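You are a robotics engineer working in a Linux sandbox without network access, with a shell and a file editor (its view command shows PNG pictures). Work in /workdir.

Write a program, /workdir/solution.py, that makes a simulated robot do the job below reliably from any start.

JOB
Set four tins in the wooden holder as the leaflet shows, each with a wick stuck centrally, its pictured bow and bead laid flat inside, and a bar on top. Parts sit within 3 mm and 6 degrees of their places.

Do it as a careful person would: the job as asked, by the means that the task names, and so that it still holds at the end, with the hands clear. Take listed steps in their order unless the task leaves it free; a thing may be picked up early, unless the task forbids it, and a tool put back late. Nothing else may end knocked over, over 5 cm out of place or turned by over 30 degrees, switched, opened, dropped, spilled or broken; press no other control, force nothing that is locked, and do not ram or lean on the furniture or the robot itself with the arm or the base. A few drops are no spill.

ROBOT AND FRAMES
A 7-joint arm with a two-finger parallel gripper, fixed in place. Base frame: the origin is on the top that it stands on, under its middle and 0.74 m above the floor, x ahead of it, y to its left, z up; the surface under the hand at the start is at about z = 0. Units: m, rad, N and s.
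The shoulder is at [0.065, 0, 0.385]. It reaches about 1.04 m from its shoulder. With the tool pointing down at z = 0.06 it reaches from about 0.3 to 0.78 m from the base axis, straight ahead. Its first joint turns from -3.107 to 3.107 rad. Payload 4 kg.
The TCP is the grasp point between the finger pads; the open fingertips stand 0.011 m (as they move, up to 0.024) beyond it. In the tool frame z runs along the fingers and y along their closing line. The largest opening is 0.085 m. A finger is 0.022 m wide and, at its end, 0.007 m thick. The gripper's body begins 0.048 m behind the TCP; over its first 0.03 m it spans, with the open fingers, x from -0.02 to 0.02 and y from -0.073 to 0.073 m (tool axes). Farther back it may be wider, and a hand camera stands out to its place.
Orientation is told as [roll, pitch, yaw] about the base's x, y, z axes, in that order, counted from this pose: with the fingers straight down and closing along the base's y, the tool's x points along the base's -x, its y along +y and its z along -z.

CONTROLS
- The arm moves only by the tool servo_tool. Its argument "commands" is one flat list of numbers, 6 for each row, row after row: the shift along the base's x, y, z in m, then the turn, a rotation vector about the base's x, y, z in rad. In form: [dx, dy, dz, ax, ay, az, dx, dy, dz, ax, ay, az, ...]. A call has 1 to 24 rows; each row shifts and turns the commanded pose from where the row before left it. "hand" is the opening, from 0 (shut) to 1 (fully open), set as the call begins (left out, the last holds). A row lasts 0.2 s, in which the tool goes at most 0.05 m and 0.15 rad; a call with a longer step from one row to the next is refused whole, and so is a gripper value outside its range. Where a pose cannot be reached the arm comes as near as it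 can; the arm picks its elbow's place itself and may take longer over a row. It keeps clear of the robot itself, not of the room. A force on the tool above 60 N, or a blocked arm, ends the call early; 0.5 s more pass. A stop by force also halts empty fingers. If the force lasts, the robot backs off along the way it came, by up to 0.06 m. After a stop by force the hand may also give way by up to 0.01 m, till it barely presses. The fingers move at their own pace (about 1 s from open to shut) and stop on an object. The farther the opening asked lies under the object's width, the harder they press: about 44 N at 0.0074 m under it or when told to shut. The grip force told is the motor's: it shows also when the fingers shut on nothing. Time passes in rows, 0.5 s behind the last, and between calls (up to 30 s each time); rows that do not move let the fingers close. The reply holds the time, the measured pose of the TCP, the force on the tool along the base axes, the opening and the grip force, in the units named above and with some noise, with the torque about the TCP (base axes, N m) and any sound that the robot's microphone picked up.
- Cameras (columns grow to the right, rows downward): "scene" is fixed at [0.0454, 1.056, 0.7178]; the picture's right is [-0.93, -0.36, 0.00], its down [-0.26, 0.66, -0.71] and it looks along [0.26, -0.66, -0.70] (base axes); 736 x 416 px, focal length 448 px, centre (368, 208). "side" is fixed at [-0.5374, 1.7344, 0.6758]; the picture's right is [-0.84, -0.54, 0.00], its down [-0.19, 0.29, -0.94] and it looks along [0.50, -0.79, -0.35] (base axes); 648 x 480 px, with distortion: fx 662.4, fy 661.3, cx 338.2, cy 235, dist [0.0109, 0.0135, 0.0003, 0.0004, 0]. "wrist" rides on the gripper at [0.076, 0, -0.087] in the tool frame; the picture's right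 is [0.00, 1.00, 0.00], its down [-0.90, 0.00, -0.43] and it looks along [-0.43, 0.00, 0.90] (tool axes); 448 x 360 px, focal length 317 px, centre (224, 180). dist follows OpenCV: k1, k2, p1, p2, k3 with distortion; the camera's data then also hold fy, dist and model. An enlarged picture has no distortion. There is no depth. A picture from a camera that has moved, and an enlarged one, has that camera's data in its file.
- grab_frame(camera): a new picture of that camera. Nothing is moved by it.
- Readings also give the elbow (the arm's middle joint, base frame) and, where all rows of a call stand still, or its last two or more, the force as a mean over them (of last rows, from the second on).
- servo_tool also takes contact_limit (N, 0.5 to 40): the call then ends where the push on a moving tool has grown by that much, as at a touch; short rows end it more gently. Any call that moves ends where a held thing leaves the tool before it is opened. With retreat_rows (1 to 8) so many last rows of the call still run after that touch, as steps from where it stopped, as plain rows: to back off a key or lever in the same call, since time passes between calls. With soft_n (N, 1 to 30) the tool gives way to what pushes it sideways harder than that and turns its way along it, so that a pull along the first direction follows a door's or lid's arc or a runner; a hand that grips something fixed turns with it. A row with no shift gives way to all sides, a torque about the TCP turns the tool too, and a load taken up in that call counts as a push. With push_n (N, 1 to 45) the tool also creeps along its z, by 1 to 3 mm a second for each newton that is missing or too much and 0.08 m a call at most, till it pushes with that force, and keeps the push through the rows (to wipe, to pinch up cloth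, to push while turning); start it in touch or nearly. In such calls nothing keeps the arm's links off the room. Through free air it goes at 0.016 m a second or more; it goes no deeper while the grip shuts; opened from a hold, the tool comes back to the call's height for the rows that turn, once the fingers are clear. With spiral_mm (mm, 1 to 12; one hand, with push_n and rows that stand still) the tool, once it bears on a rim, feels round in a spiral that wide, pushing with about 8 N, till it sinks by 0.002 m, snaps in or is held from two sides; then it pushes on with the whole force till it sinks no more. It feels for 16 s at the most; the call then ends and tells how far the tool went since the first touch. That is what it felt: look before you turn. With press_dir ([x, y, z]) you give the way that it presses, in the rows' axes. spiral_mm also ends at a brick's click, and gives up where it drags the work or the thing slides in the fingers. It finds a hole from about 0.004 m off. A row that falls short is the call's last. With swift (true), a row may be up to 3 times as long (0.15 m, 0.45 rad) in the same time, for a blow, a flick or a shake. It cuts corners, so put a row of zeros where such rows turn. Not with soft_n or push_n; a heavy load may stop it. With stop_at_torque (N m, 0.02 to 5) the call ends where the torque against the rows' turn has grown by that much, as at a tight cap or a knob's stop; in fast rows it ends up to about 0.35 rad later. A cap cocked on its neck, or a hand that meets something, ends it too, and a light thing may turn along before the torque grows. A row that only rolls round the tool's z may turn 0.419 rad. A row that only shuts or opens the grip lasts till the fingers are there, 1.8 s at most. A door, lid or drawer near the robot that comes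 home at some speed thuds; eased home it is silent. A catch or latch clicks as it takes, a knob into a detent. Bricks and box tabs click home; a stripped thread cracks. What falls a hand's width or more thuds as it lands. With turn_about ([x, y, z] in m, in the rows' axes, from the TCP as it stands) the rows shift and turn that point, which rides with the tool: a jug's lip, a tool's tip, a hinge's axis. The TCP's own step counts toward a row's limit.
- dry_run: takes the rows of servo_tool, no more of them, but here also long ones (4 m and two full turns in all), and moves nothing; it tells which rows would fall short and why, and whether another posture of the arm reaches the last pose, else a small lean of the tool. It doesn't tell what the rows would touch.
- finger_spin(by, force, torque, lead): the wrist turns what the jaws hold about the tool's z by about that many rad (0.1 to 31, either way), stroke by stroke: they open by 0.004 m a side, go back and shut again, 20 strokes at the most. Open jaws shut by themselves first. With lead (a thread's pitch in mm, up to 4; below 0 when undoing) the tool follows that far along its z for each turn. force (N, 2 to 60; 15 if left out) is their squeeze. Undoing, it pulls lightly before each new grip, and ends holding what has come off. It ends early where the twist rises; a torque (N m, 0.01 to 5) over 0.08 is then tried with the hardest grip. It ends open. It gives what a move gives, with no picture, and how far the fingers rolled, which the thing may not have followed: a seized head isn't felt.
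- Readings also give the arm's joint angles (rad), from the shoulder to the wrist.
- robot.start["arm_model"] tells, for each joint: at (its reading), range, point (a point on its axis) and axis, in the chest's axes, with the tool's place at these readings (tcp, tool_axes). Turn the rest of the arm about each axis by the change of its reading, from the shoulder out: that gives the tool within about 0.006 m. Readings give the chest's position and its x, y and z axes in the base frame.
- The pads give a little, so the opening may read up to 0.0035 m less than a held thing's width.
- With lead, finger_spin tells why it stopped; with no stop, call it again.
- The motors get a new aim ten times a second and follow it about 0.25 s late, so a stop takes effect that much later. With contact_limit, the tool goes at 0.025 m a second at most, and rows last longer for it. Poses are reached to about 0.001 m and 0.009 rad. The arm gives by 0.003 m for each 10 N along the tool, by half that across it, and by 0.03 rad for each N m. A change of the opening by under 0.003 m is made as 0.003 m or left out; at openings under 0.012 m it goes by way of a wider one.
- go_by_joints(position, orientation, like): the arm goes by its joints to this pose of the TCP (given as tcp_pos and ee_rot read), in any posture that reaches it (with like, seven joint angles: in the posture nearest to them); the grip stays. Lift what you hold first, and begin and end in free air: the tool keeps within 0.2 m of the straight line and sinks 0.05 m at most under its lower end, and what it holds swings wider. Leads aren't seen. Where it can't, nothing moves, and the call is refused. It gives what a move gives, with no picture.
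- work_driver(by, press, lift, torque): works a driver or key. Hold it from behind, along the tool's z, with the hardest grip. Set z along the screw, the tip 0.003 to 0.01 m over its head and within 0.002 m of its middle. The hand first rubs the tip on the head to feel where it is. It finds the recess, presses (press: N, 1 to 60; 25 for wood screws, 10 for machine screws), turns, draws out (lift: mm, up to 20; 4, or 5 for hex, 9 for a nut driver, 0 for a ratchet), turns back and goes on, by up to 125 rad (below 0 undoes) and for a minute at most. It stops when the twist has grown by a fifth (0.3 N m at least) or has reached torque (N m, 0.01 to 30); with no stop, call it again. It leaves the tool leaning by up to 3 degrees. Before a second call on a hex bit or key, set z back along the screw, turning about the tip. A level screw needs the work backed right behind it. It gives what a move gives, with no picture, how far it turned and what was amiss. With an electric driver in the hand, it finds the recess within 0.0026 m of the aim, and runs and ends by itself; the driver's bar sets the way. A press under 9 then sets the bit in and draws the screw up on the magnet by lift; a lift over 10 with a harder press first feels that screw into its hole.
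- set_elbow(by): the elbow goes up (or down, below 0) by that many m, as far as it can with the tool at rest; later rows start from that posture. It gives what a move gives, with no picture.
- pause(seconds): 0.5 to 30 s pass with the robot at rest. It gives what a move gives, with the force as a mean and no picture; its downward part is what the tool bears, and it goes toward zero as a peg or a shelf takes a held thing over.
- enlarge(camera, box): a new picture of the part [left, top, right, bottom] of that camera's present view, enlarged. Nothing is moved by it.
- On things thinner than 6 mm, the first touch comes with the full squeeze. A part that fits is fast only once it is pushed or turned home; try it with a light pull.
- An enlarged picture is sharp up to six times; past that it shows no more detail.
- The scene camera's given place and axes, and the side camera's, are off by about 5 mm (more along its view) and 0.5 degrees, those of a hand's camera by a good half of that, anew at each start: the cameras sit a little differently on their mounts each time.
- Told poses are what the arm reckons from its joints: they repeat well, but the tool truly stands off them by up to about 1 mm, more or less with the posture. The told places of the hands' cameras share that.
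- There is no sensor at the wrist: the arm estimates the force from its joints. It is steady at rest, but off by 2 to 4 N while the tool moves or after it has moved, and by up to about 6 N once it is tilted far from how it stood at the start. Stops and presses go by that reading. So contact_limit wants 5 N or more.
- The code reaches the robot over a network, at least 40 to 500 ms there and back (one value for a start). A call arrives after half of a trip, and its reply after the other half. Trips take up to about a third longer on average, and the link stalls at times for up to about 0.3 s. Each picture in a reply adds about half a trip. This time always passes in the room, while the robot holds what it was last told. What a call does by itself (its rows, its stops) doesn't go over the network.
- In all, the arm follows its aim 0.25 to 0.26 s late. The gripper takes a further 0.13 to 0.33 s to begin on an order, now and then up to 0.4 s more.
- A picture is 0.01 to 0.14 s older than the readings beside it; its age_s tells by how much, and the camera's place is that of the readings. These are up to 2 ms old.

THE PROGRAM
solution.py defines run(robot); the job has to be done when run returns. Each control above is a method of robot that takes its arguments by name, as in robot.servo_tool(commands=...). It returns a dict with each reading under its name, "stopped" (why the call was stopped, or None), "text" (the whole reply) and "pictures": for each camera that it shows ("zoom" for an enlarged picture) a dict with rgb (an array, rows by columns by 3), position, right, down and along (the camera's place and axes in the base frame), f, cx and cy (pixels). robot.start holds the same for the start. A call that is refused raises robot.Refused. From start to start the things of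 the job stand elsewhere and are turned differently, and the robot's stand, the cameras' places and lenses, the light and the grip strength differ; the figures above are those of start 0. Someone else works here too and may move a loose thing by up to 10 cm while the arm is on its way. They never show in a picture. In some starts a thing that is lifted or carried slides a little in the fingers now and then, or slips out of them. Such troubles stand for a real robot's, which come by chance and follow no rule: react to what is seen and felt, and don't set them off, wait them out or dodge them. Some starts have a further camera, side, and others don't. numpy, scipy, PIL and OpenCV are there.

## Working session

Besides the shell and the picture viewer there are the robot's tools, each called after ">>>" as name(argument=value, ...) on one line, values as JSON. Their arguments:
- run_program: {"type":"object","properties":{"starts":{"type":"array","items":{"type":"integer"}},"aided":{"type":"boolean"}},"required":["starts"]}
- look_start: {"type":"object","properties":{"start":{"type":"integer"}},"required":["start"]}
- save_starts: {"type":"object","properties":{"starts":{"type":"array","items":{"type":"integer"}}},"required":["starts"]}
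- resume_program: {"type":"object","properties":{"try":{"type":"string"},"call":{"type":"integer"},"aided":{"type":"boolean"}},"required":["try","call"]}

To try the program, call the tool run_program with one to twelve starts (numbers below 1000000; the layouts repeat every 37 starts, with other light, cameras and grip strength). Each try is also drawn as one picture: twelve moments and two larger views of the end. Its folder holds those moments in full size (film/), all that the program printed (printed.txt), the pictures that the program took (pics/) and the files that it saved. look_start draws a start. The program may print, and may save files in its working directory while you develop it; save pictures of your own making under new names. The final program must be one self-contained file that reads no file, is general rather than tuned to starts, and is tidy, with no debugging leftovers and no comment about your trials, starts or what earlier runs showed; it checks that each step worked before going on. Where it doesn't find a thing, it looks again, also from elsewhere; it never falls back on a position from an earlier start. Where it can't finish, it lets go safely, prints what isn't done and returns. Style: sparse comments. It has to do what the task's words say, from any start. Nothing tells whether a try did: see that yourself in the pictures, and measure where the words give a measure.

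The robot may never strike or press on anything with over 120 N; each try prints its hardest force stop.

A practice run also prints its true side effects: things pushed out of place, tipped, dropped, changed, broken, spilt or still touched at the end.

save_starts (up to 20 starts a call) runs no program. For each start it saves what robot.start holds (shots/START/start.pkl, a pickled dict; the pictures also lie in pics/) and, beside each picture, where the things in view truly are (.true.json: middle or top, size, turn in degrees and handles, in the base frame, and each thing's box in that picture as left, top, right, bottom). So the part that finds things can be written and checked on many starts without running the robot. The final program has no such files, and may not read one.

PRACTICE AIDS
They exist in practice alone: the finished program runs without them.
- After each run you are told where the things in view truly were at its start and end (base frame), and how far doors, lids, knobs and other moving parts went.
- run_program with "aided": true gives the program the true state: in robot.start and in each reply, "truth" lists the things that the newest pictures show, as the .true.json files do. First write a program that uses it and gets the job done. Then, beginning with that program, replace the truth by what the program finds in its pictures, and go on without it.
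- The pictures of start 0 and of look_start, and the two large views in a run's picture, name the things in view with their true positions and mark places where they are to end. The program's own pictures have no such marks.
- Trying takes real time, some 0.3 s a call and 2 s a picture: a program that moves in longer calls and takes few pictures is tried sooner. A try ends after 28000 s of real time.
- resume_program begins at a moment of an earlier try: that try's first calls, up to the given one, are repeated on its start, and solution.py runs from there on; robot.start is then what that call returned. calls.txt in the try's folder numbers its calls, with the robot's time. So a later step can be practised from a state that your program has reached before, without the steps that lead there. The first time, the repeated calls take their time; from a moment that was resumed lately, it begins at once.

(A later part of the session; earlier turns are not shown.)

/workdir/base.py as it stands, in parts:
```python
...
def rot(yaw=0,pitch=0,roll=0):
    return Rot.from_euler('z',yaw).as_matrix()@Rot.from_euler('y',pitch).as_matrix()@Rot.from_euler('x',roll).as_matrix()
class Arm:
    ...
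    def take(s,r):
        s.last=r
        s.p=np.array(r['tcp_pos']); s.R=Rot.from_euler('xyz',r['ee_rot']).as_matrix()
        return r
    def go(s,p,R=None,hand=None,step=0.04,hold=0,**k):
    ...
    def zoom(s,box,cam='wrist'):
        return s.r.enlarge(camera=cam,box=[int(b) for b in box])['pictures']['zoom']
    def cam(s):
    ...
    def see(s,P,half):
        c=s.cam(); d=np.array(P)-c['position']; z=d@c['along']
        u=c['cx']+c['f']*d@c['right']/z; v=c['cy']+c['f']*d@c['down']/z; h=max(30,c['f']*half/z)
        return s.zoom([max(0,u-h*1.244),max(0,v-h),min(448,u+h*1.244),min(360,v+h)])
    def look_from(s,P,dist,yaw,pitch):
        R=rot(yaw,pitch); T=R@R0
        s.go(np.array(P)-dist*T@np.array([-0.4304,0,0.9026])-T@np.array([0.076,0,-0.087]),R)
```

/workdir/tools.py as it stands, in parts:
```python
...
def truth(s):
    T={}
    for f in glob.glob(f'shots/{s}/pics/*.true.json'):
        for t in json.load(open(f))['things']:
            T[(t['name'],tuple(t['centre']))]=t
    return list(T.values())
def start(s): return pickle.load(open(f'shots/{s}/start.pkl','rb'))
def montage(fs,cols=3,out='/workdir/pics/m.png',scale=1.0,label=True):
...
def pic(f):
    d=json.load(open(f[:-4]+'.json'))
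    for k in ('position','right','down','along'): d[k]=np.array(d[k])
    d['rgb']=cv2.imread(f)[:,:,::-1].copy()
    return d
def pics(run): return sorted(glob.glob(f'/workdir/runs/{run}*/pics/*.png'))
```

View /workdir/pics/m.png

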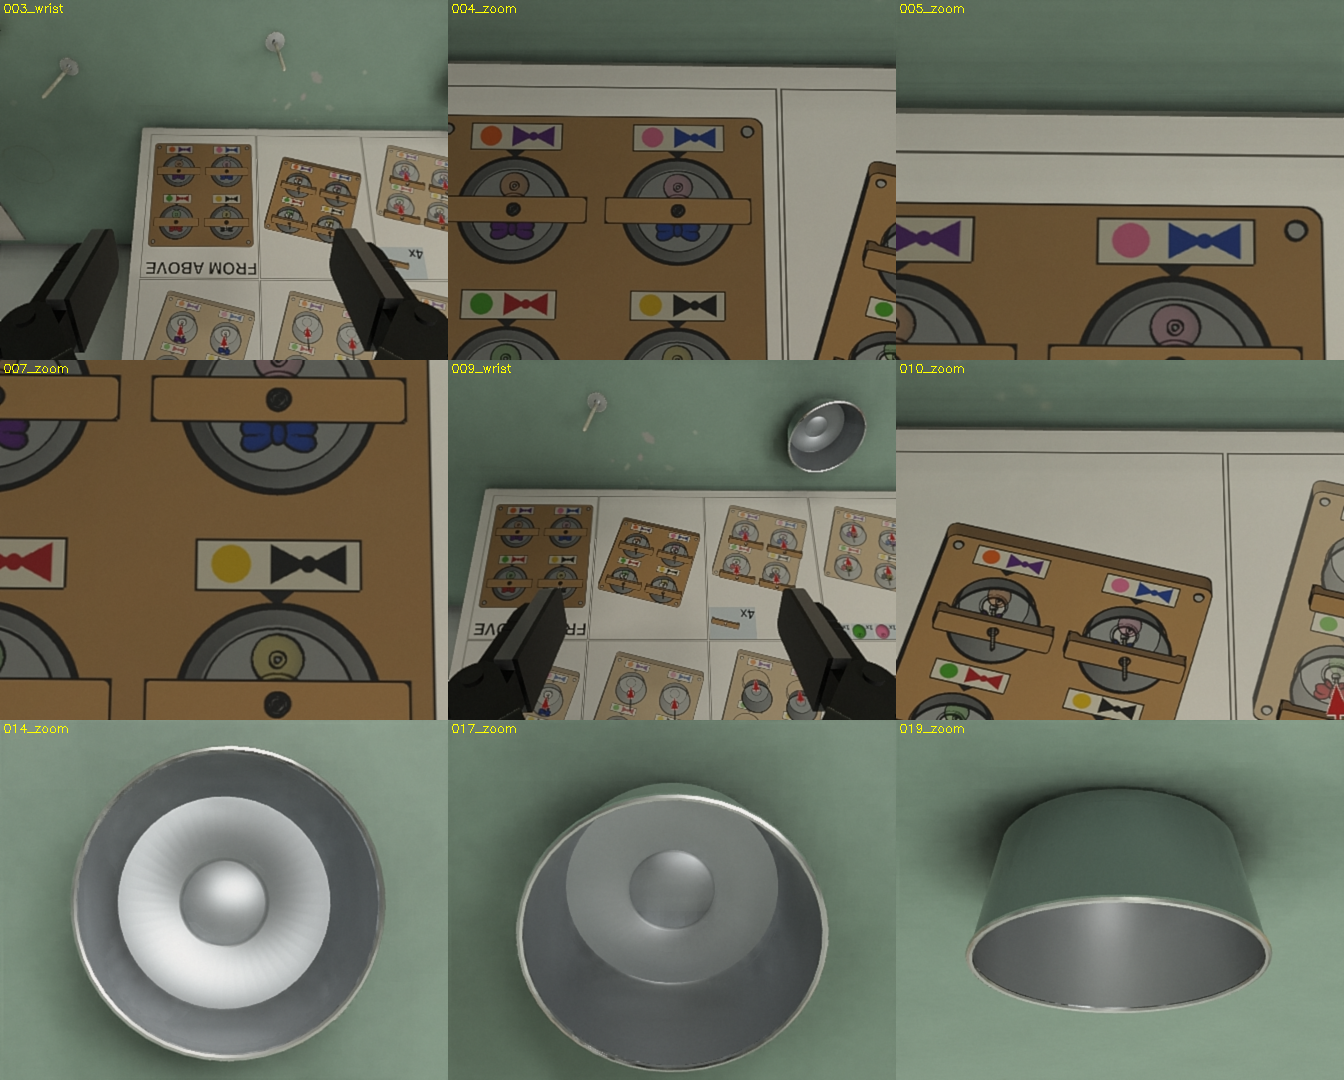

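View /workdir/pics/m2.png

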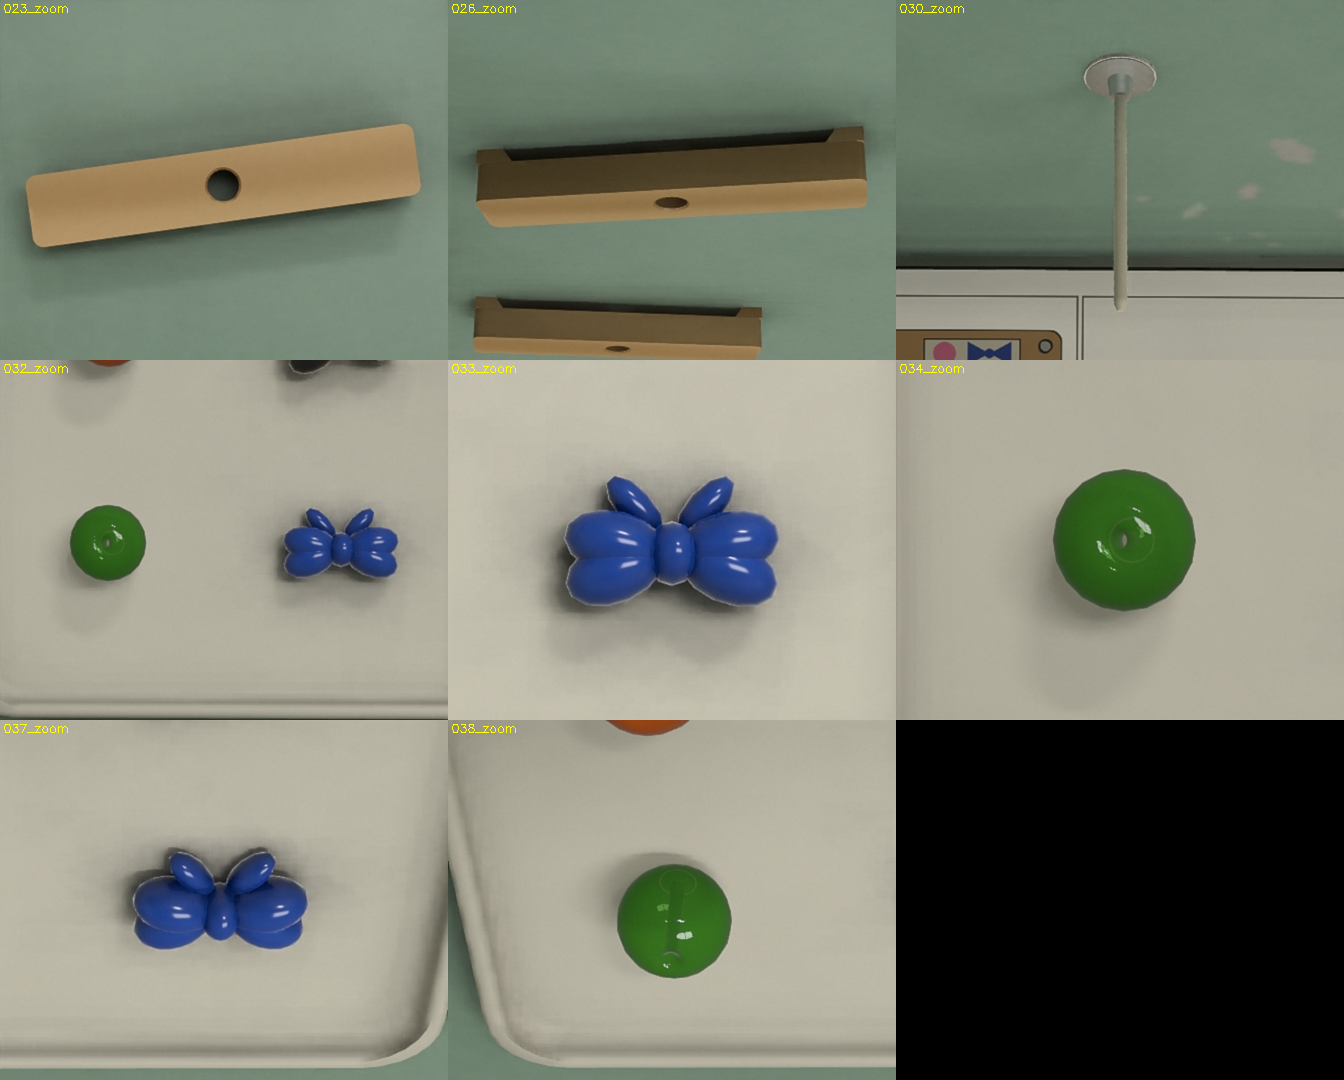

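```bash
cd /workdir && cat > an1.py <<'E'
from tools import *
M=np.full((1000,800,3),255,np.uint8)
def px(p): return (int((p[0]+0.15)*1000),int((0.9-p[1])*1000))
for s in range(20):
    T=truth(s); d=start(s)
    b=[t for t in T if t['name']=='puffy blue bow'][0]
    a=np.radians(b['yaw']+90); R=np.array([[np.cos(a),-np.sin(a)],[np.sin(a),np.cos(a)]])
    f=lambda p:R.T@(np.array(p[:2])-b['centre'][:2])+[0.293,0.247]
    sh=f([0.06,0])
    rs={k:[round(float(np.hypot(t['centre'][0]-0.06,t['centre'][1])),2) for t in T if k in t['name']] for k in ('tin','bar','tabbed')}
    print(s,'yaw',round(np.degrees(a)),'sh',sh.round(3),'tcp',f(d['tcp_pos']).round(2),d['tcp_pos'][2],'q',np.round(d['joint angles'],1),rs,[(t['name'],t['tilt']) for t in T if t['tilt']>3],'side' in d['pictures'])
    cv2.circle(M,px(sh),5,(0,0,0),-1)
    for t in T:
        c={'tin':(128,128,128),'bar':(0,100,200),'wick':(200,0,0),'bow':(0,0,200),'bead':(0,200,0)}[t['name'].split()[-1]]
        cv2.circle(M,px(f(t['centre'])),4,c,-1 if t['tilt']<5 else 1)
cv2.rectangle(M,px((0.145,0.316)),px((0.315,0.476)),(0,100,200),1)
for x in np.arange(-0.1,0.7,0.1): cv2.putText(M,'%.1f'%x,(px((x,0))[0],990),0,0.4,(0,0,0))
for y in np.arange(0,0.9,0.1): cv2.putText(M,'%.1f'%y,(0,px((0,y))[1]),0,0.4,(0,0,0))
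cv2.imwrite('pics/m.png',cv2.resize(M,None,fx=.7,fy=.7,interpolation=cv2.INTER_AREA))
# leaflet panel
p=pic(pics('005')[4]); im=p['rgb'][:,:,::-1]
cv2.imwrite('pics/m2.png',cv2.resize(cv2.convertScaleAbs(im[90:360,0:340],alpha=1.5),None,fx=3,fy=3,interpolation=cv2.INTER_CUBIC))
E
python3 an1.py
```

```text
0 yaw 0 sh [0.06 0.  ] tcp [0.08 0.52] 0.3101 q [ 1.6  0.6  0.   1.4 -0.   1.2  1.6] {'tin': [0.69, 0.47, 0.55, 0.67], 'bar': [0.81, 0.62, 0.6], 'tabbed': [0.33, 0.41, 0.34]} [] True
1 yaw 0 sh [0.06 0.  ] tcp [0.07 0.47] 0.3079 q [ 1.5  0.5 -0.1  1.6  0.1  1.1  1.5] {'tin': [0.47, 0.39, 0.7, 0.63], 'bar': [0.55, 0.7, 0.55], 'tabbed': [0.37, 0.32, 0.24]} [('tabbed wick', 97)] True
2 yaw -45 sh [-0.008 -0.008] tcp [0.39 0.26] 0.2416 q [ 0.3  0.7  0.8  1.6 -0.5  1.  -2.5] {'tin': [0.52, 0.43, 0.33, 0.62], 'bar': [0.69, 0.76, 0.54], 'tabbed': [0.52, 0.39, 0.28]} [] True
3 yaw -6 sh [ 0.052 -0.078] tcp [0.   0.38] 0.3341 q [ 1.5  0.4 -0.1  1.6  0.   1.2  1.5] {'tin': [0.55, 0.78, 0.64, 0.66], 'bar': [0.82, 0.75, 0.68], 'tabbed': [0.34, 0.42, 0.48]} [] True
4 yaw -4 sh [ 0.083 -0.072] tcp [0.21 0.33] 0.2997 q [ 1.1  0.4 -0.1  1.7  0.   1.   1.9] {'tin': [0.79, 0.56, 0.65, 0.84], 'bar': [0.88, 0.74, 0.68], 'tabbed': [0.38, 0.39, 0.57]} [('tabbed wick', 97)] True
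5 yaw 0 sh [ 0.06 -0.05] tcp [0.32 0.39] 0.3153 q [ 1.   0.6 -0.1  1.4  0.1  1.2  2. ] {'tin': [0.62, 0.78, 0.73, 0.7], 'bar': [0.84, 0.56, 0.84], 'tabbed': [0.35, 0.45, 0.28]} [] True
6 yaw 2 sh [ 0.004 -0.055] tcp [-0.01  0.4 ] 0.343 q [ 1.5  0.4 -0.1  1.5  0.1  1.2  1.5] {'tin': [0.79, 0.68, 0.63, 0.46], 'bar': [0.76, 0.66, 0.88], 'tabbed': [0.51, 0.55, 0.21]} [] True
7 yaw 0 sh [0.06 0.  ] tcp [0.53 0.18] 0.3104 q [-0.   0.6 -0.7  1.4  0.4  1.2  2.4] {'tin': [0.64, 0.8, 0.33, 0.42], 'bar': [0.56, 0.59, 0.72], 'tabbed': [0.26, 0.35, 0.18]} [('tabbed wick', 90)] True
8 yaw 0 sh [ 0.01 -0.05] tcp [0.38 0.24] 0.3371 q [ 0.5  0.5 -0.3  1.5  0.1  1.2  2.4] {'tin': [0.63, 0.72, 0.55, 0.78], 'bar': [0.75, 0.88, 0.68], 'tabbed': [0.37, 0.39, 0.45]} [] True
9 yaw 0 sh [ 0.01 -0.1 ] tcp [-0.09  0.36] 0.3243 q [ 1.7  0.5 -0.1  1.5  0.1  1.1  1.3] {'tin': [0.71, 0.83, 0.61, 0.9], 'bar': [0.78, 0.76, 0.9], 'tabbed': [0.33, 0.5, 0.38]} [('tabbed wick', 97)] True
10 yaw 0 sh [ 0.06 -0.05] tcp [0.48 0.13] 0.3358 q [-0.1  0.5 -0.7  1.5  0.4  1.2  2.4] {'tin': [0.64, 0.6, 0.4, 0.74], 'bar': [0.79, 0.59, 0.63], 'tabbed': [0.48, 0.4, 0.36]} [] True
11 yaw -45 sh [-0.008 -0.108] tcp [-0.16  0.29] 0.2606 q [ 1.1  0.4 -0.1  1.8  0.1  0.9  1.9] {'tin': [0.48, 0.81, 0.59, 0.9], 'bar': [0.72, 0.71, 0.81], 'tabbed': [0.34, 0.31, 0.43]} [('tabbed wick', 97)] True
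12 yaw 1 sh [ 0.032 -0.093] tcp [0.26 0.28] 0.2729 q [ 0.9  0.5 -0.2  1.7  0.1  1.   2. ] {'tin': [0.54, 0.86, 0.7, 0.81], 'bar': [0.67, 0.86, 0.79], 'tabbed': [0.41, 0.31, 0.36]} [] True
13 yaw -90 sh [0.   0.06] tcp [0.44 0.13] 0.3282 q [-1.4  0.4  0.1  1.6 -0.   1.1 -1.7] {'tin': [0.3, 0.61, 0.69, 0.53], 'bar': [0.6, 0.77, 0.5], 'tabbed': [0.29, 0.43, 0.4]} [] True
14 yaw 4 sh [ 0.049 -0.094] tcp [0.14 0.32] 0.3151 q [ 1.4  0.4 -0.1  1.7  0.   1.1  1.7] {'tin': [0.62, 0.68, 0.78, 0.8], 'bar': [0.88, 0.81, 0.75], 'tabbed': [0.54, 0.49, 0.4]} [] True
15 yaw 0 sh [ 0.01 -0.05] tcp [0.31 0.25] 0.268 q [ 0.7  0.4 -0.2  1.8  0.1  0.9  2.3] {'tin': [0.7, 0.81, 0.7, 0.79], 'bar': [0.69, 0.54, 0.66], 'tabbed': [0.3, 0.5, 0.38]} [('tabbed wick', 96)] True
16 yaw -45 sh [0.042 0.092] tcp [0.1  0.53] 0.3099 q [ 0.5  0.4 -0.3  1.7  0.1  1.1  2.4] {'tin': [0.28, 0.6, 0.59, 0.52], 'bar': [0.69, 0.43, 0.63], 'tabbed': [0.43, 0.35, 0.28]} [] True
17 yaw -45 sh [-0.008 -0.008] tcp [0.24 0.41] 0.2564 q [-0.2  0.7 -0.8  1.6  0.6  1.1  2.4] {'tin': [0.6, 0.76, 0.7, 0.66], 'bar': [0.75, 0.61, 0.69], 'tabbed': [0.28, 0.41, 0.25]} [] True
18 yaw 0 sh [ 0.01 -0.05] tcp [0.31 0.36] 0.3073 q [ 0.8  0.6 -0.2  1.4  0.1  1.2  2.1] {'tin': [0.68, 0.77, 0.47, 0.64], 'bar': [0.9, 0.78, 0.84], 'tabbed': [0.25, 0.27, 0.43]} [('tabbed wick', 90), ('tabbed wick', 97)] True
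19 yaw 1 sh [-0.022 -0.098] tcp [0.32 0.04] 0.297 q [-0.2  0.4 -0.8  1.9  0.3  1.   2.4] {'tin': [0.68, 0.75, 0.58, 0.77], 'bar': [0.64, 0.85, 0.76], 'tabbed': [0.53, 0.49, 0.51]} [] True
```

View /workdir/pics/m.png

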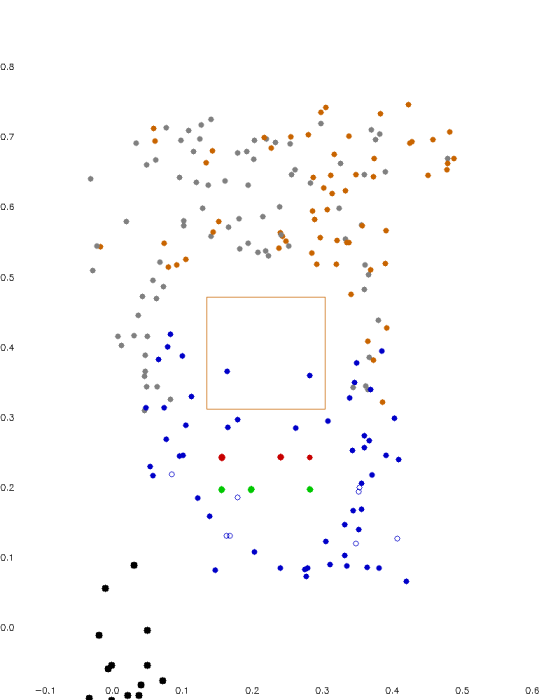

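View /workdir/pics/m2.png

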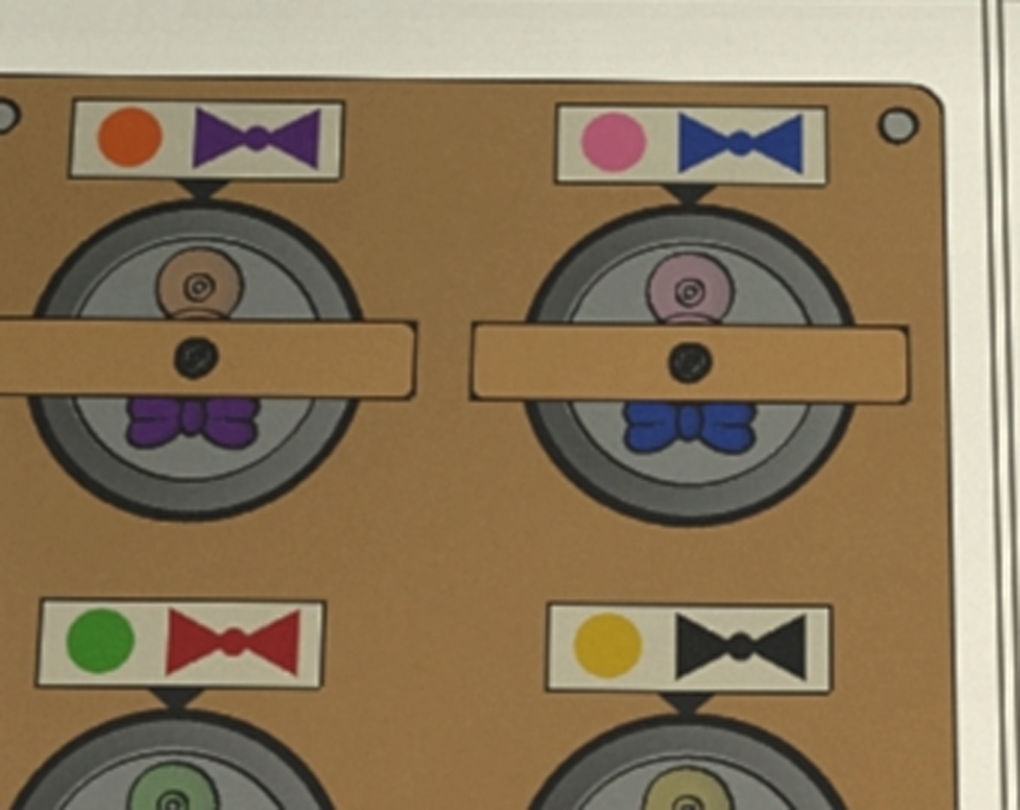

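```bash
cd /workdir && cat >> tools.py <<'E'
def hframe(s):
    b=[t for t in truth(s) if t['name']=='puffy blue bow'][0]
    a=np.radians(b['yaw']+90); R=np.array([[np.cos(a),-np.sin(a)],[np.sin(a),np.cos(a)]])
    return R,np.array(b['centre'][:2])-R@[0.293,0.247]
def ortho(p,R,o,x0,x1,y0,y1,z,res):
    X,Y=np.meshgrid(np.arange(x0,x1,res),np.arange(y1,y0,-res))
    P=np.stack([X,Y],-1)@R.T+o
    D=np.dstack([P,np.full(X.shape,z)])-p['position']
    w=D@p['along']; u=p['cx']+p['f']*(D@p['right'])/w-.5; v=p['cy']+p['f']*(D@p['down'])/w-.5
    return cv2.remap(p['rgb'],u.astype(np.float32),v.astype(np.float32),cv2.INTER_CUBIC)[:,:,::-1]
E
python3 -c "
from tools import *
ims=[]
for s in range(20):
    R,o=hframe(s)
    for t in truth(s):
        if 'tabbed' in t['name'] and (t['foot_top_z'][0]!=0): print(s,(R.T@(t['centre'][:2]-o)).round(3),t['centre'][2],t['tilt'],t['foot_top_z'])
    if s>=8:
        im=ortho(start(s)['pictures']['scene'],R,o,-0.1,0.58,-0.02,0.82,0,0.0018).copy(); cv2.putText(im,str(s),(5,20),0,.7,(0,0,255),2); ims.append(im)
montage(ims,4)"
```

```text
1 [0.363 0.204] 0.004 97 [-0.009, 0.018]
4 [0.417 0.13 ] 0.004 97 [-0.009, 0.018]
7 [0.179 0.135] 0.007 90 [-0.003, 0.018]
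9 [0.096 0.222] 0.004 97 [-0.009, 0.018]
9 [0.175 0.37 ] 0.033 2 [0.006, 0.06]
11 [0.359 0.123] 0.004 97 [-0.009, 0.018]
15 [0.19 0.19] 0.008 96 [-0.005, 0.02]
15 [0.293 0.364] 0.033 0 [0.006, 0.06]
17 [0.213 0.112] 0.033 0 [0.006, 0.06]
18 [0.174 0.135] 0.007 90 [-0.003, 0.018]
18 [0.133 0.189] 0.035 0 [0.008, 0.062]
18 [0.363 0.198] 0.004 97 [-0.009, 0.018]
```

View /workdir/pics/m.png

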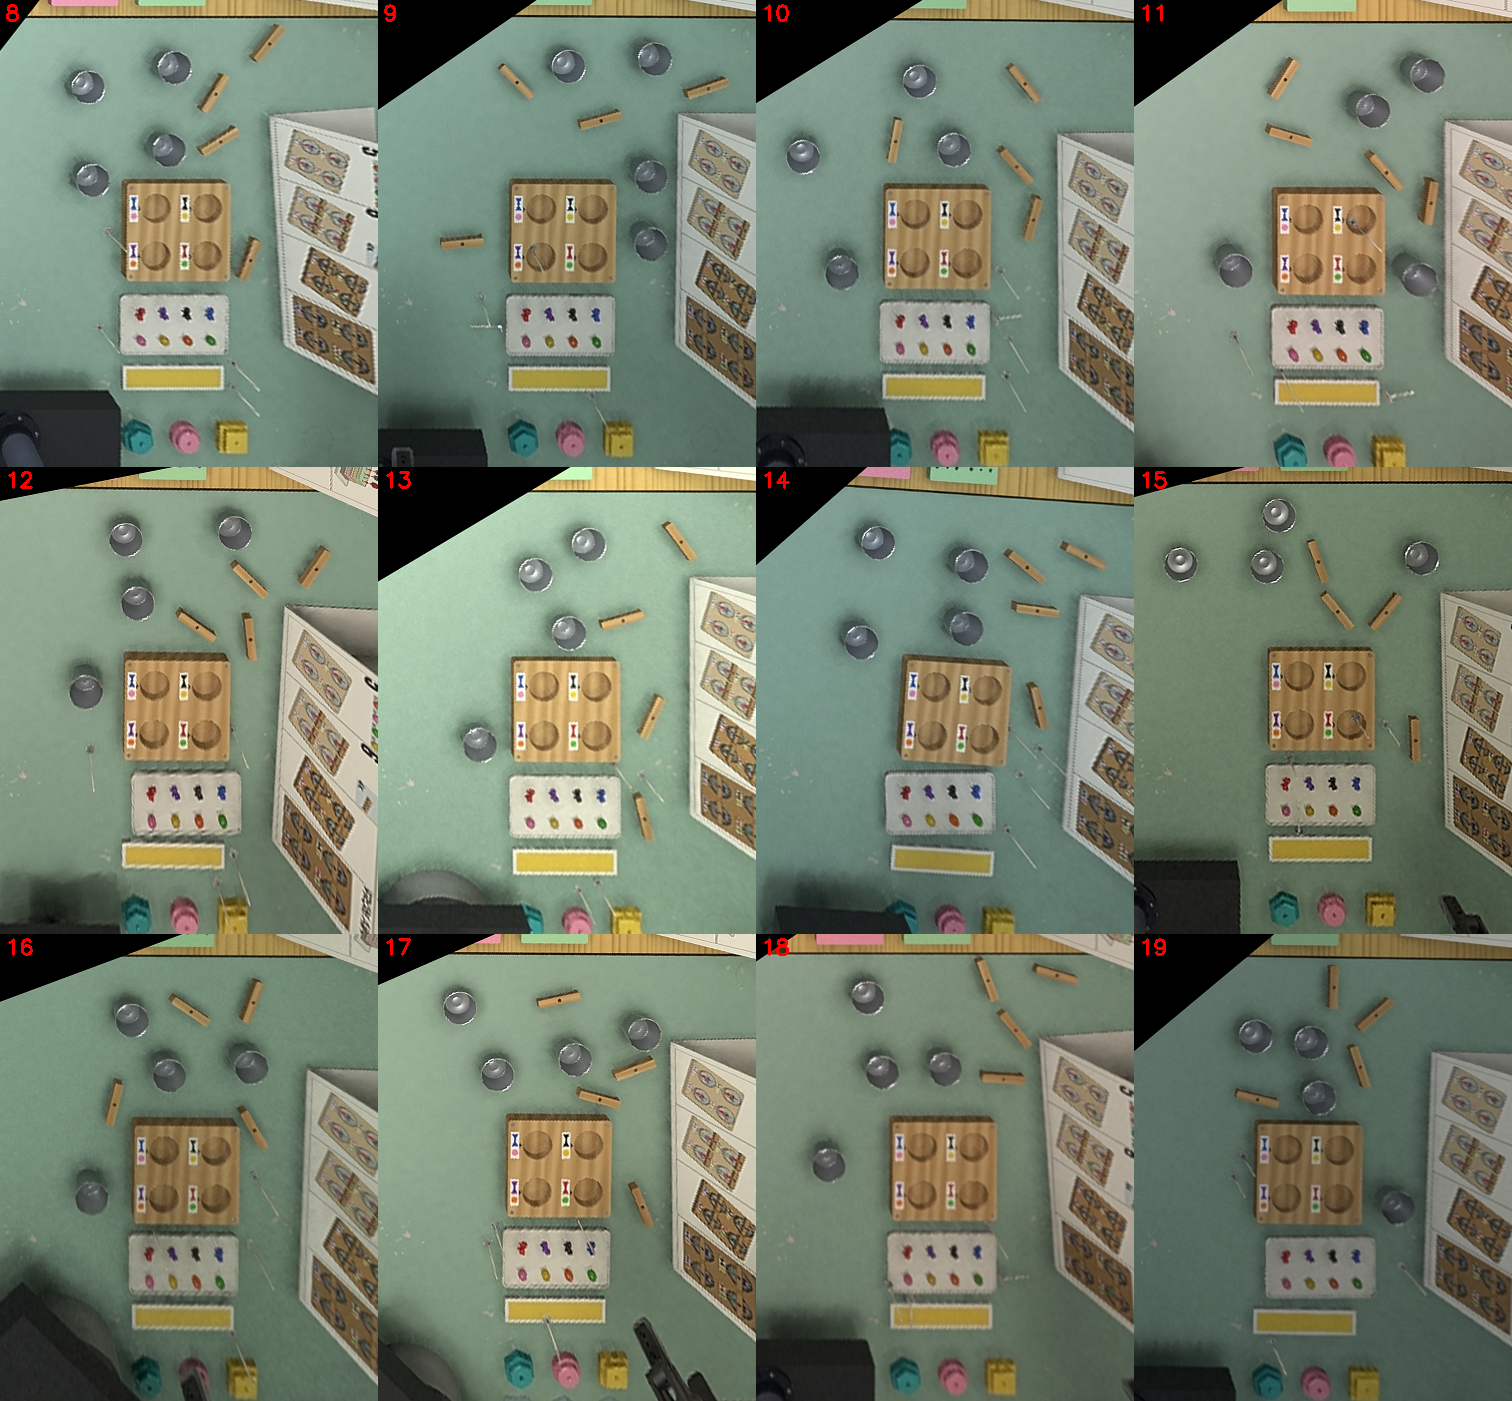

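```bash
cd /workdir && cat base.py > solution.py; cat >> solution.py <<'E'
def run(robot):
    a=Arm(robot)
    r=a.go([0.2,0.4,0.25],rot(0))
    P=[0.23,0.40,0.015]
    for yaw,pitch,dist in [(0,0.445,0.3),(0,0,0.25),(-0.8,0,0.25),(-1.6,0,0.25),(-1.6,0.445,0.3),(-2.4,0,0.25),(-3.1,0,0.25),(-3.1,0.445,0.3)]:
        a.look_from(P,dist,yaw,pitch); print(a.last['joint angles'])
        a.see(np.array(P)-0.0*a.R[:,0],0.12)
    a.go([0.2,0.4,0.25],rot(-1.6))
    a.go([0.2,0.4,0.15],rot(0))
    for k in range(3): a.go([0.23,0.4,0.12],rot(0))
    for k in range(2): a.go([0.231,0.4,0.12],rot(0))
    for k in range(2): a.go([0.231,0.4005,0.12],rot(0))
    a.go([0.25,0.42,0.12],rot(0),hold=2)
    a.go([0.25,0.42,0.10],rot(0),step=0.005,hold=2)
    for k in range(3):
        r=robot.servo_tool(commands=[0]*6); print(r['tcp_pos'],r['ee_rot'])
    for k in range(4):
        r=robot.servo_tool(commands=[0.0005,0,0,0,0,0]); print(r['tcp_pos'],r['ee_rot'])
    a.take(r)
    a.go([0.1,0.58,0.06],rot(0))
    for h in [1,0.7,0.4,0.27,0.17,0.0]:
        a.go(a.p,hand=h,hold=5); robot.grab_frame(camera='wrist')
        r=a.last; P=a.p
        p=robot.start['pictures']['side']; d=P-p['position']; u=p['cx']+p['f']*d@p['right']/(d@p['along']); v=p['cy']+p['f']*d@p['down']/(d@p['along'])
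        a.zoom([u-54,v-60,u+54,v+20],'side')
E
```

```text
(no output)
```

>>> run_program(starts=[0])

```text
start 0: the program ran to its end; ended at 72 s after 54 calls; force stops 0; side effects: none; picture: runs/006_start0/film.png
truly, at the start (base frame, m): unwicked tin middle [0.212, 0.672, 0.013], turned -129.0 degrees; tabbed wick middle [0.19, 0.301, 0.027], turned -136.0 degrees; puffy black bow middle [0.251, 0.247, 0.008], turned -80.0 degrees; large yellow bead middle [0.209, 0.201, 0.011], turned -90.0 degrees; wick bar middle [0.468, 0.701, 0.006], turned 145.0 degrees; unwicked tin middle [0.073, 0.474, 0.013], turned 24.0 degrees; tabbed wick middle [0.37, 0.261, 0.027], turned 70.0 degrees; puffy red bow middle [0.167, 0.247, 0.008], turned -105.0 degrees; large green bead middle [0.293, 0.201, 0.011], turned -90.0 degrees; wick bar middle [0.348, 0.554, 0.006], turned -97.0 degrees; unwicked tin middle [0.39, 0.443, 0.013], turned 142.0 degrees; tabbed wick middle [0.391, 0.089, 0.027], turned -164.0 degrees; puffy blue bow middle [0.293, 0.247, 0.008], turned -90.0 degrees; large pink bead middle [0.167, 0.201, 0.011], turned -90.0 degrees; wick bar middle [0.25, 0.568, 0.006], turned 98.0 degrees; unwicked tin middle [0.072, 0.671, 0.013], turned -63.0 degrees
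truly, at the end (base frame, m): unwicked tin middle [0.212, 0.672, 0.013], turned -129.0 degrees; tabbed wick middle [0.19, 0.301, 0.027], turned -136.0 degrees; puffy black bow middle [0.251, 0.247, 0.008], turned -80.0 degrees; large yellow bead middle [0.209, 0.201, 0.011], turned -90.0 degrees; wick bar middle [0.468, 0.701, 0.006], turned 145.0 degrees; unwicked tin middle [0.073, 0.474, 0.013], turned 24.0 degrees; tabbed wick middle [0.37, 0.261, 0.027], turned 70.0 degrees; puffy red bow middle [0.167, 0.247, 0.008], turned -105.0 degrees; large green bead middle [0.293, 0.201, 0.011], turned -90.0 degrees; wick bar middle [0.348, 0.554, 0.006], turned -97.0 degrees; unwicked tin middle [0.39, 0.443, 0.013], turned 142.0 degrees; tabbed wick middle [0.391, 0.089, 0.027], turned -164.0 degrees; puffy blue bow middle [0.293, 0.247, 0.008], turned -90.0 degrees; large pink bead middle [0.167, 0.201, 0.011], turned -90.0 degrees; wick bar middle [0.25, 0.568, 0.006], turned 98.0 degrees; unwicked tin middle [0.072, 0.671, 0.013], turned -63.0 degrees
 -1.984]
go [0.2  0.4  0.25] -> [0.2005, 0.3992, 0.2502] [0.005, 0.0, -1.597] F [-0.7, -0.5, -1.6] gap 0.0851 0.0 None t 27.3
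go [0.2  0.4  0.15] -> [0.2003, 0.4007, 0.1499] [-0.003, -0.002, 0.003] F [-1.1, -0.1, -1.9] gap 0.0851 0.1 None t 30.5
go [0.23 0.4  0.12] -> [0.2306, 0.3997, 0.1197] [0.002, 0.002, 0.0] F [-0.4, -0.2, -0.7] gap 0.0851 0.0 None t 31.8
go [0.23 0.4  0.12] -> [0.2302, 0.3999, 0.1199] [0.004, 0.002, 0.0] F [-0.7, 0.4, -0.3] gap 0.0851 0.1 None t 32.8
go [0.23 0.4  0.12] -> [0.2301, 0.4002, 0.1212] [-0.005, -0.002, 0.0] F [-0.4, 0.9, 0.2] gap 0.0851 0.2 None t 33.8
go [0.231 0.4   0.12 ] -> [0.2304, 0.4002, 0.1197] [-0.005, -0.002, 0.0] F [-0.2, 0.9, -0.2] gap 0.0851 0.0 None t 34.8
go [0.231 0.4   0.12 ] -> [0.2313, 0.4004, 0.1198] [0.004, 0.002, 0.0] F [-0.8, 0.6, -0.1] gap 0.0851 0.0 None t 35.8
go [0.231  0.4005 0.12  ] -> [0.2313, 0.4004, 0.1196] [0.004, 0.002, 0.0] F [-0.9, 0.6, -0.1] gap 0.0851 0.1 None t 36.8
go [0.231  0.4005 0.12  ] -> [0.2302, 0.4004, 0.1205] [-0.005, -0.002, 0.0] F [-0.7, 0.5, 0.2] gap 0.0851 0.1 None t 37.8
go [0.25 0.42 0.12] -> [0.2502, 0.4201, 0.1204] [0.004, 0.002, 0.0] F [-2.1, -1.0, -0.8] gap 0.0851 0.0 None t 39.3
go [0.25 0.42 0.1 ] -> [0.2501, 0.4198, 0.0989] [-0.005, -0.002, 0.0] F [-1.1, 0.4, 1.0] gap 0.0851 0.0 None t 41.5
[0.2502, 0.4199, 0.0991] [-0.005, -0.002, 0.0]
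[0.2502, 0.4199, 0.099] [-0.005, -0.002, 0.0]
[0.2502, 0.4199, 0.0991] [-0.005, -0.002, 0.0]
[0.2502, 0.4199, 0.0991] [-0.005, -0.002, 0.0]
[0.2511, 0.4203, 0.0991] [-0.005, -0.002, 0.0]
[0.2517, 0.4199, 0.0997] [-0.004, -0.002, 0.0]
[0.2523, 0.4202, 0.0991] [-0.005, -0.002, 0.0]
go [0.1  0.58 0.06] -> [0.1007, 0.5798, 0.0611] [0.002, 0.003, -0.003] F [-1.6, -0.5, -1.5] gap 0.0851 0.0 None t 51.3
go [0.1007 0.5798 0.0611] -> [0.0995, 0.579, 0.0605] [0.002, 0.002, -0.002] F [-1.6, -0.8, -0.8] gap 0.0851 0.1 None t 54.1
go [0.0995 0.579  0.0605] -> [0.0996, 0.5791, 0.0606] [0.002, 0.003, -0.002] F [-1.6, -0.7, -0.9] gap 0.0592 0.2 None t 57.7
go [0.0996 0.5791 0.0606] -> [0.0996, 0.5791, 0.0606] [0.002, 0.003, -0.002] F [-1.5, -0.7, -0.8] gap 0.0344 0.0 None t 61.1
go [0.0996 0.5791 0.0606] -> [0.0997, 0.5791, 0.0605] [0.002, 0.002, -0.002] F [-1.5, -0.8, -0.9] gap 0.0232 0.1 None t 64.5
go [0.0997 0.5791 0.0605] -> [0.0996, 0.5791, 0.0605] [0.002, 0.002, -0.002] F [-1.5, -0.8, -0.9] gap 0.0144 0.0 None t 67.8
go [0.0996 0.5791 0.0605] -> [0.0997, 0.5791, 0.0604] [0.002, 0.002, -0.002] F [-1.7, -0.6, -0.9] gap 0.0 32.2 None t 71.3
```

```bash
cd /workdir && python3 -c "
from tools import *
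f=pics('006')[3:]
montage(f[:8]+f[8::2],5,scale=0.7); montage(f[9::2],3,'pics/m2.png',scale=0.7)"
```

```text
(no output)
```

View /workdir/pics/m.png

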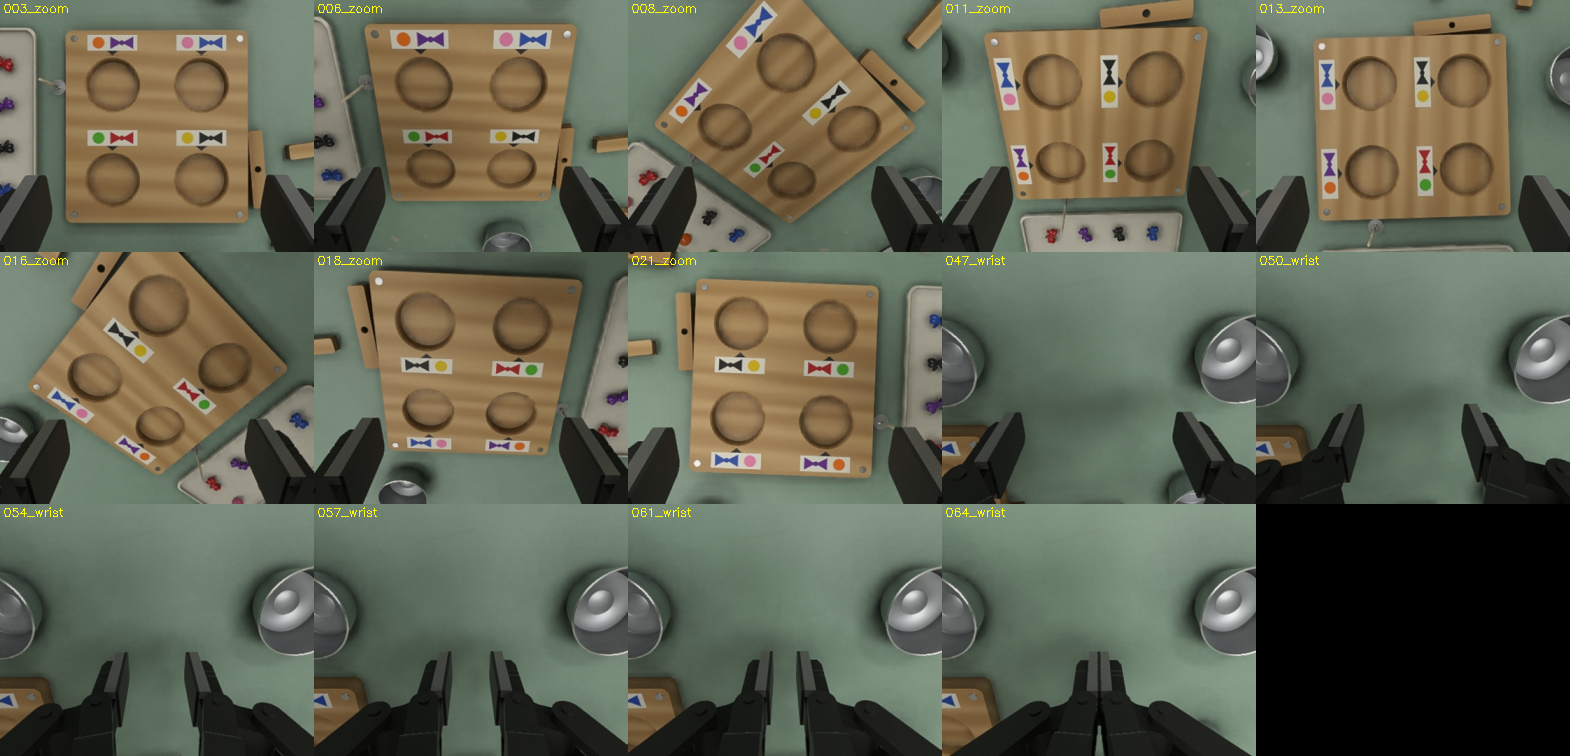

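View /workdir/pics/m2.png

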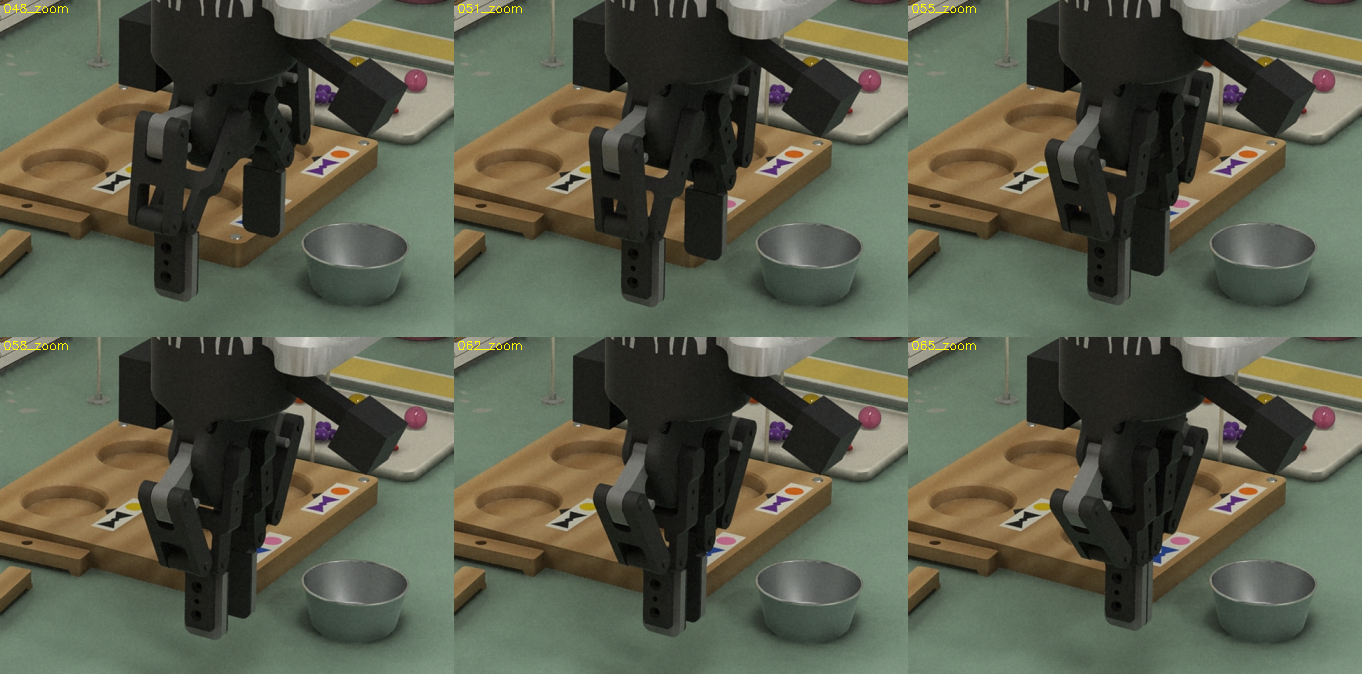

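```bash
cd /workdir && cat > an2.py <<'E'
from tools import *
from scipy.optimize import least_squares
from scipy.spatial.transform import Rotation as Rot
P=[pic(f) for f in pics('006')[3:11]]
res=0.0002
def proj(p,X):
    D=X-p['position']; w=D@p['along']
    return np.stack([p['cx']+p['f']*(D@p['right'])/w,p['cy']+p['f']*(D@p['down'])/w],-1)
obs=[]
for k,p in enumerate(P):
    im=ortho(p,np.eye(2),np.zeros(2),0.13,0.33,0.30,0.50,0.014,res)
    if k==0: cv2.imwrite('pics/m.png',im)
    lab=cv2.cvtColor(im,cv2.COLOR_BGR2LAB).astype(float)
    white=((lab[...,0]>130)&(np.hypot(lab[...,1]-128,lab[...,2]-132)<12)).astype(np.uint8)
    cs,_=cv2.findContours(white,cv2.RETR_EXTERNAL,cv2.CHAIN_APPROX_NONE)
    for c in cs:
        (cx,cy),(w,h),a=cv2.minAreaRect(c)
        if abs(max(w,h)*res-0.045)>0.008 or abs(min(w,h)*res-0.014)>0.004: continue
        m=np.zeros_like(white); cv2.fillPoly(m,[cv2.boxPoints(((cx,cy),(w-6,h-6),a)).astype(np.int32)],1)
        wc=np.median(lab[(m&white)>0],0); d=np.linalg.norm(lab-wc,axis=2)*m
        n,L,st,ce=cv2.connectedComponentsWithStats((d>25).astype(np.uint8))
        X=np.array([0.13+cx*res,0.5-cy*res]); idx=2*int(X[0]>0.2)+int(X[1]>0.4)
        out=[]
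        for j in range(1,n):
            if st[j,4]<800: continue
            mm=cv2.dilate((L==j).astype(np.uint8),np.ones((5,5)))>0
            wgt=np.minimum(1,d/np.median(d[L==j]))*mm
            yy,xx=np.mgrid[:im.shape[0],:im.shape[1]]
            Q=np.array([0.13+(wgt*xx).sum()/wgt.sum()*res,0.5-(wgt*yy).sum()/wgt.sum()*res,0.014])
            obs.append((k,idx*2+int(Q[1]>X[1]),proj(p,Q))); out.append((Q[:2].round(4),st[j,2:4]*res))
        if k==0: print(X,w*res,h*res,out)
print(len(obs))
def fix(p,e):
    B=np.stack([p['right'],p['down'],p['along']],1); B2=B@Rot.from_rotvec(e[3:6]).as_matrix()
    return dict(p,position=p['position']+B@e[:3],right=B2[:,0],down=B2[:,1],along=B2[:,2],f=p['f']*(1+e[6]))
for usef in (0,1):
  def r(x):
    e=x[:7].copy(); e[6]*=usef; X=np.c_[x[8:].reshape(8,2),np.full(8,x[7])]
    return np.concatenate([proj(fix(P[k],e),X[i])-u for k,i,u in obs]+[x[6:7]*.01])
  x0=np.r_[np.zeros(7),0.014,np.tile([0.2,0.4],8)]
  s=least_squares(r,x0); print((s.x[:8]*1000).round(2)); print((s.x[8:].reshape(8,2)*1000).round(2)); print('rms',np.sqrt(np.mean(s.fun**2)))
  rr=s.fun[:-1].reshape(-1,2); ks=np.array([o[0] for o in obs])
  print([ (rr[ks==k].mean(0).round(2).tolist(),rr[ks==k].std(0).round(2).tolist()) for k in range(8)],[p['f'] for p in P])
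  if not usef: np.save('e0.npy',s.x[:7]); e0=s.x[:7]*[1,1,1,1,1,1,0]; z0=s.x[7]
cv2.imwrite('pics/m.png',ortho(fix(P[0],e0),np.eye(2),np.zeros(2),0.13,0.33,0.30,0.50,z0,res))
E
python3 an2.py
```

```text
[0.1496 0.357 ] 0.0476 0.0152 [(array([0.1495, 0.366 ]), array([0.012 , 0.0226])), (array([0.1495, 0.3437]), array([0.0114, 0.012 ]))]
[0.2403611  0.35719982] 0.04765874633789063 0.015331317138671875 [(array([0.2403, 0.3661]), array([0.0118, 0.0228])), (array([0.2404, 0.3439]), array([0.0114, 0.012 ]))]
[0.24019999 0.44190001] 0.047399993896484374 0.015199996948242188 [(array([0.2402, 0.4509]), array([0.0118, 0.0228])), (array([0.2402, 0.4288]), array([0.0112, 0.0116]))]
[0.1497 0.4418] 0.0476 0.0154 [(array([0.1495, 0.4507]), array([0.0116, 0.0226])), (array([0.1495, 0.4286]), array([0.0112, 0.0118]))]
64
[ 0.13 -0.2  -5.78 -1.72  2.36  6.21 -0.   13.76]
[[148.13 343.96]
 [148.25 366.6 ]
 [148.59 430.53]
 [148.7  453.16]
 [240.73 343.49]
 [240.85 366.08]
 [241.19 430.04]
 [241.29 452.64]]
rms 0.1755457370309139
[([-0.11, 0.26], [0.07, 0.04]), ([0.28, -0.06], [0.06, 0.09]), ([-0.21, -0.27], [0.04, 0.04]), ([-0.1, 0.24], [0.06, 0.09]), ([0.02, -0.08], [0.04, 0.07]), ([0.19, 0.06], [0.05, 0.03]), ([-0.11, 0.03], [0.04, 0.05]), ([0.03, -0.17], [0.07, 0.1])] [447.8, 374.0, 375.2, 374.6, 449.2, 375.2, 375.2, 449.1]
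[ 0.12 -0.51 -5.15 -2.7   2.4   5.23  7.08 13.57]
[[148.88 344.36]
 [148.98 366.8 ]
 [149.24 430.19]
 [149.32 452.64]
 [240.7  343.99]
 [240.79 366.38]
 [241.07 429.79]
 [241.15 452.2 ]]
rms 0.17309946098221654
[([-0.1, 0.25], [0.08, 0.06]), ([0.27, -0.05], [0.07, 0.13]), ([-0.19, -0.27], [0.03, 0.07]), ([-0.12, 0.23], [0.04, 0.1]), ([0.01, -0.08], [0.04, 0.07]), ([0.18, 0.04], [0.03, 0.02]), ([-0.09, 0.04], [0.07, 0.06]), ([0.05, -0.17], [0.07, 0.09])] [447.8, 374.0, 375.2, 374.6, 449.2, 375.2, 375.2, 449.1]
```

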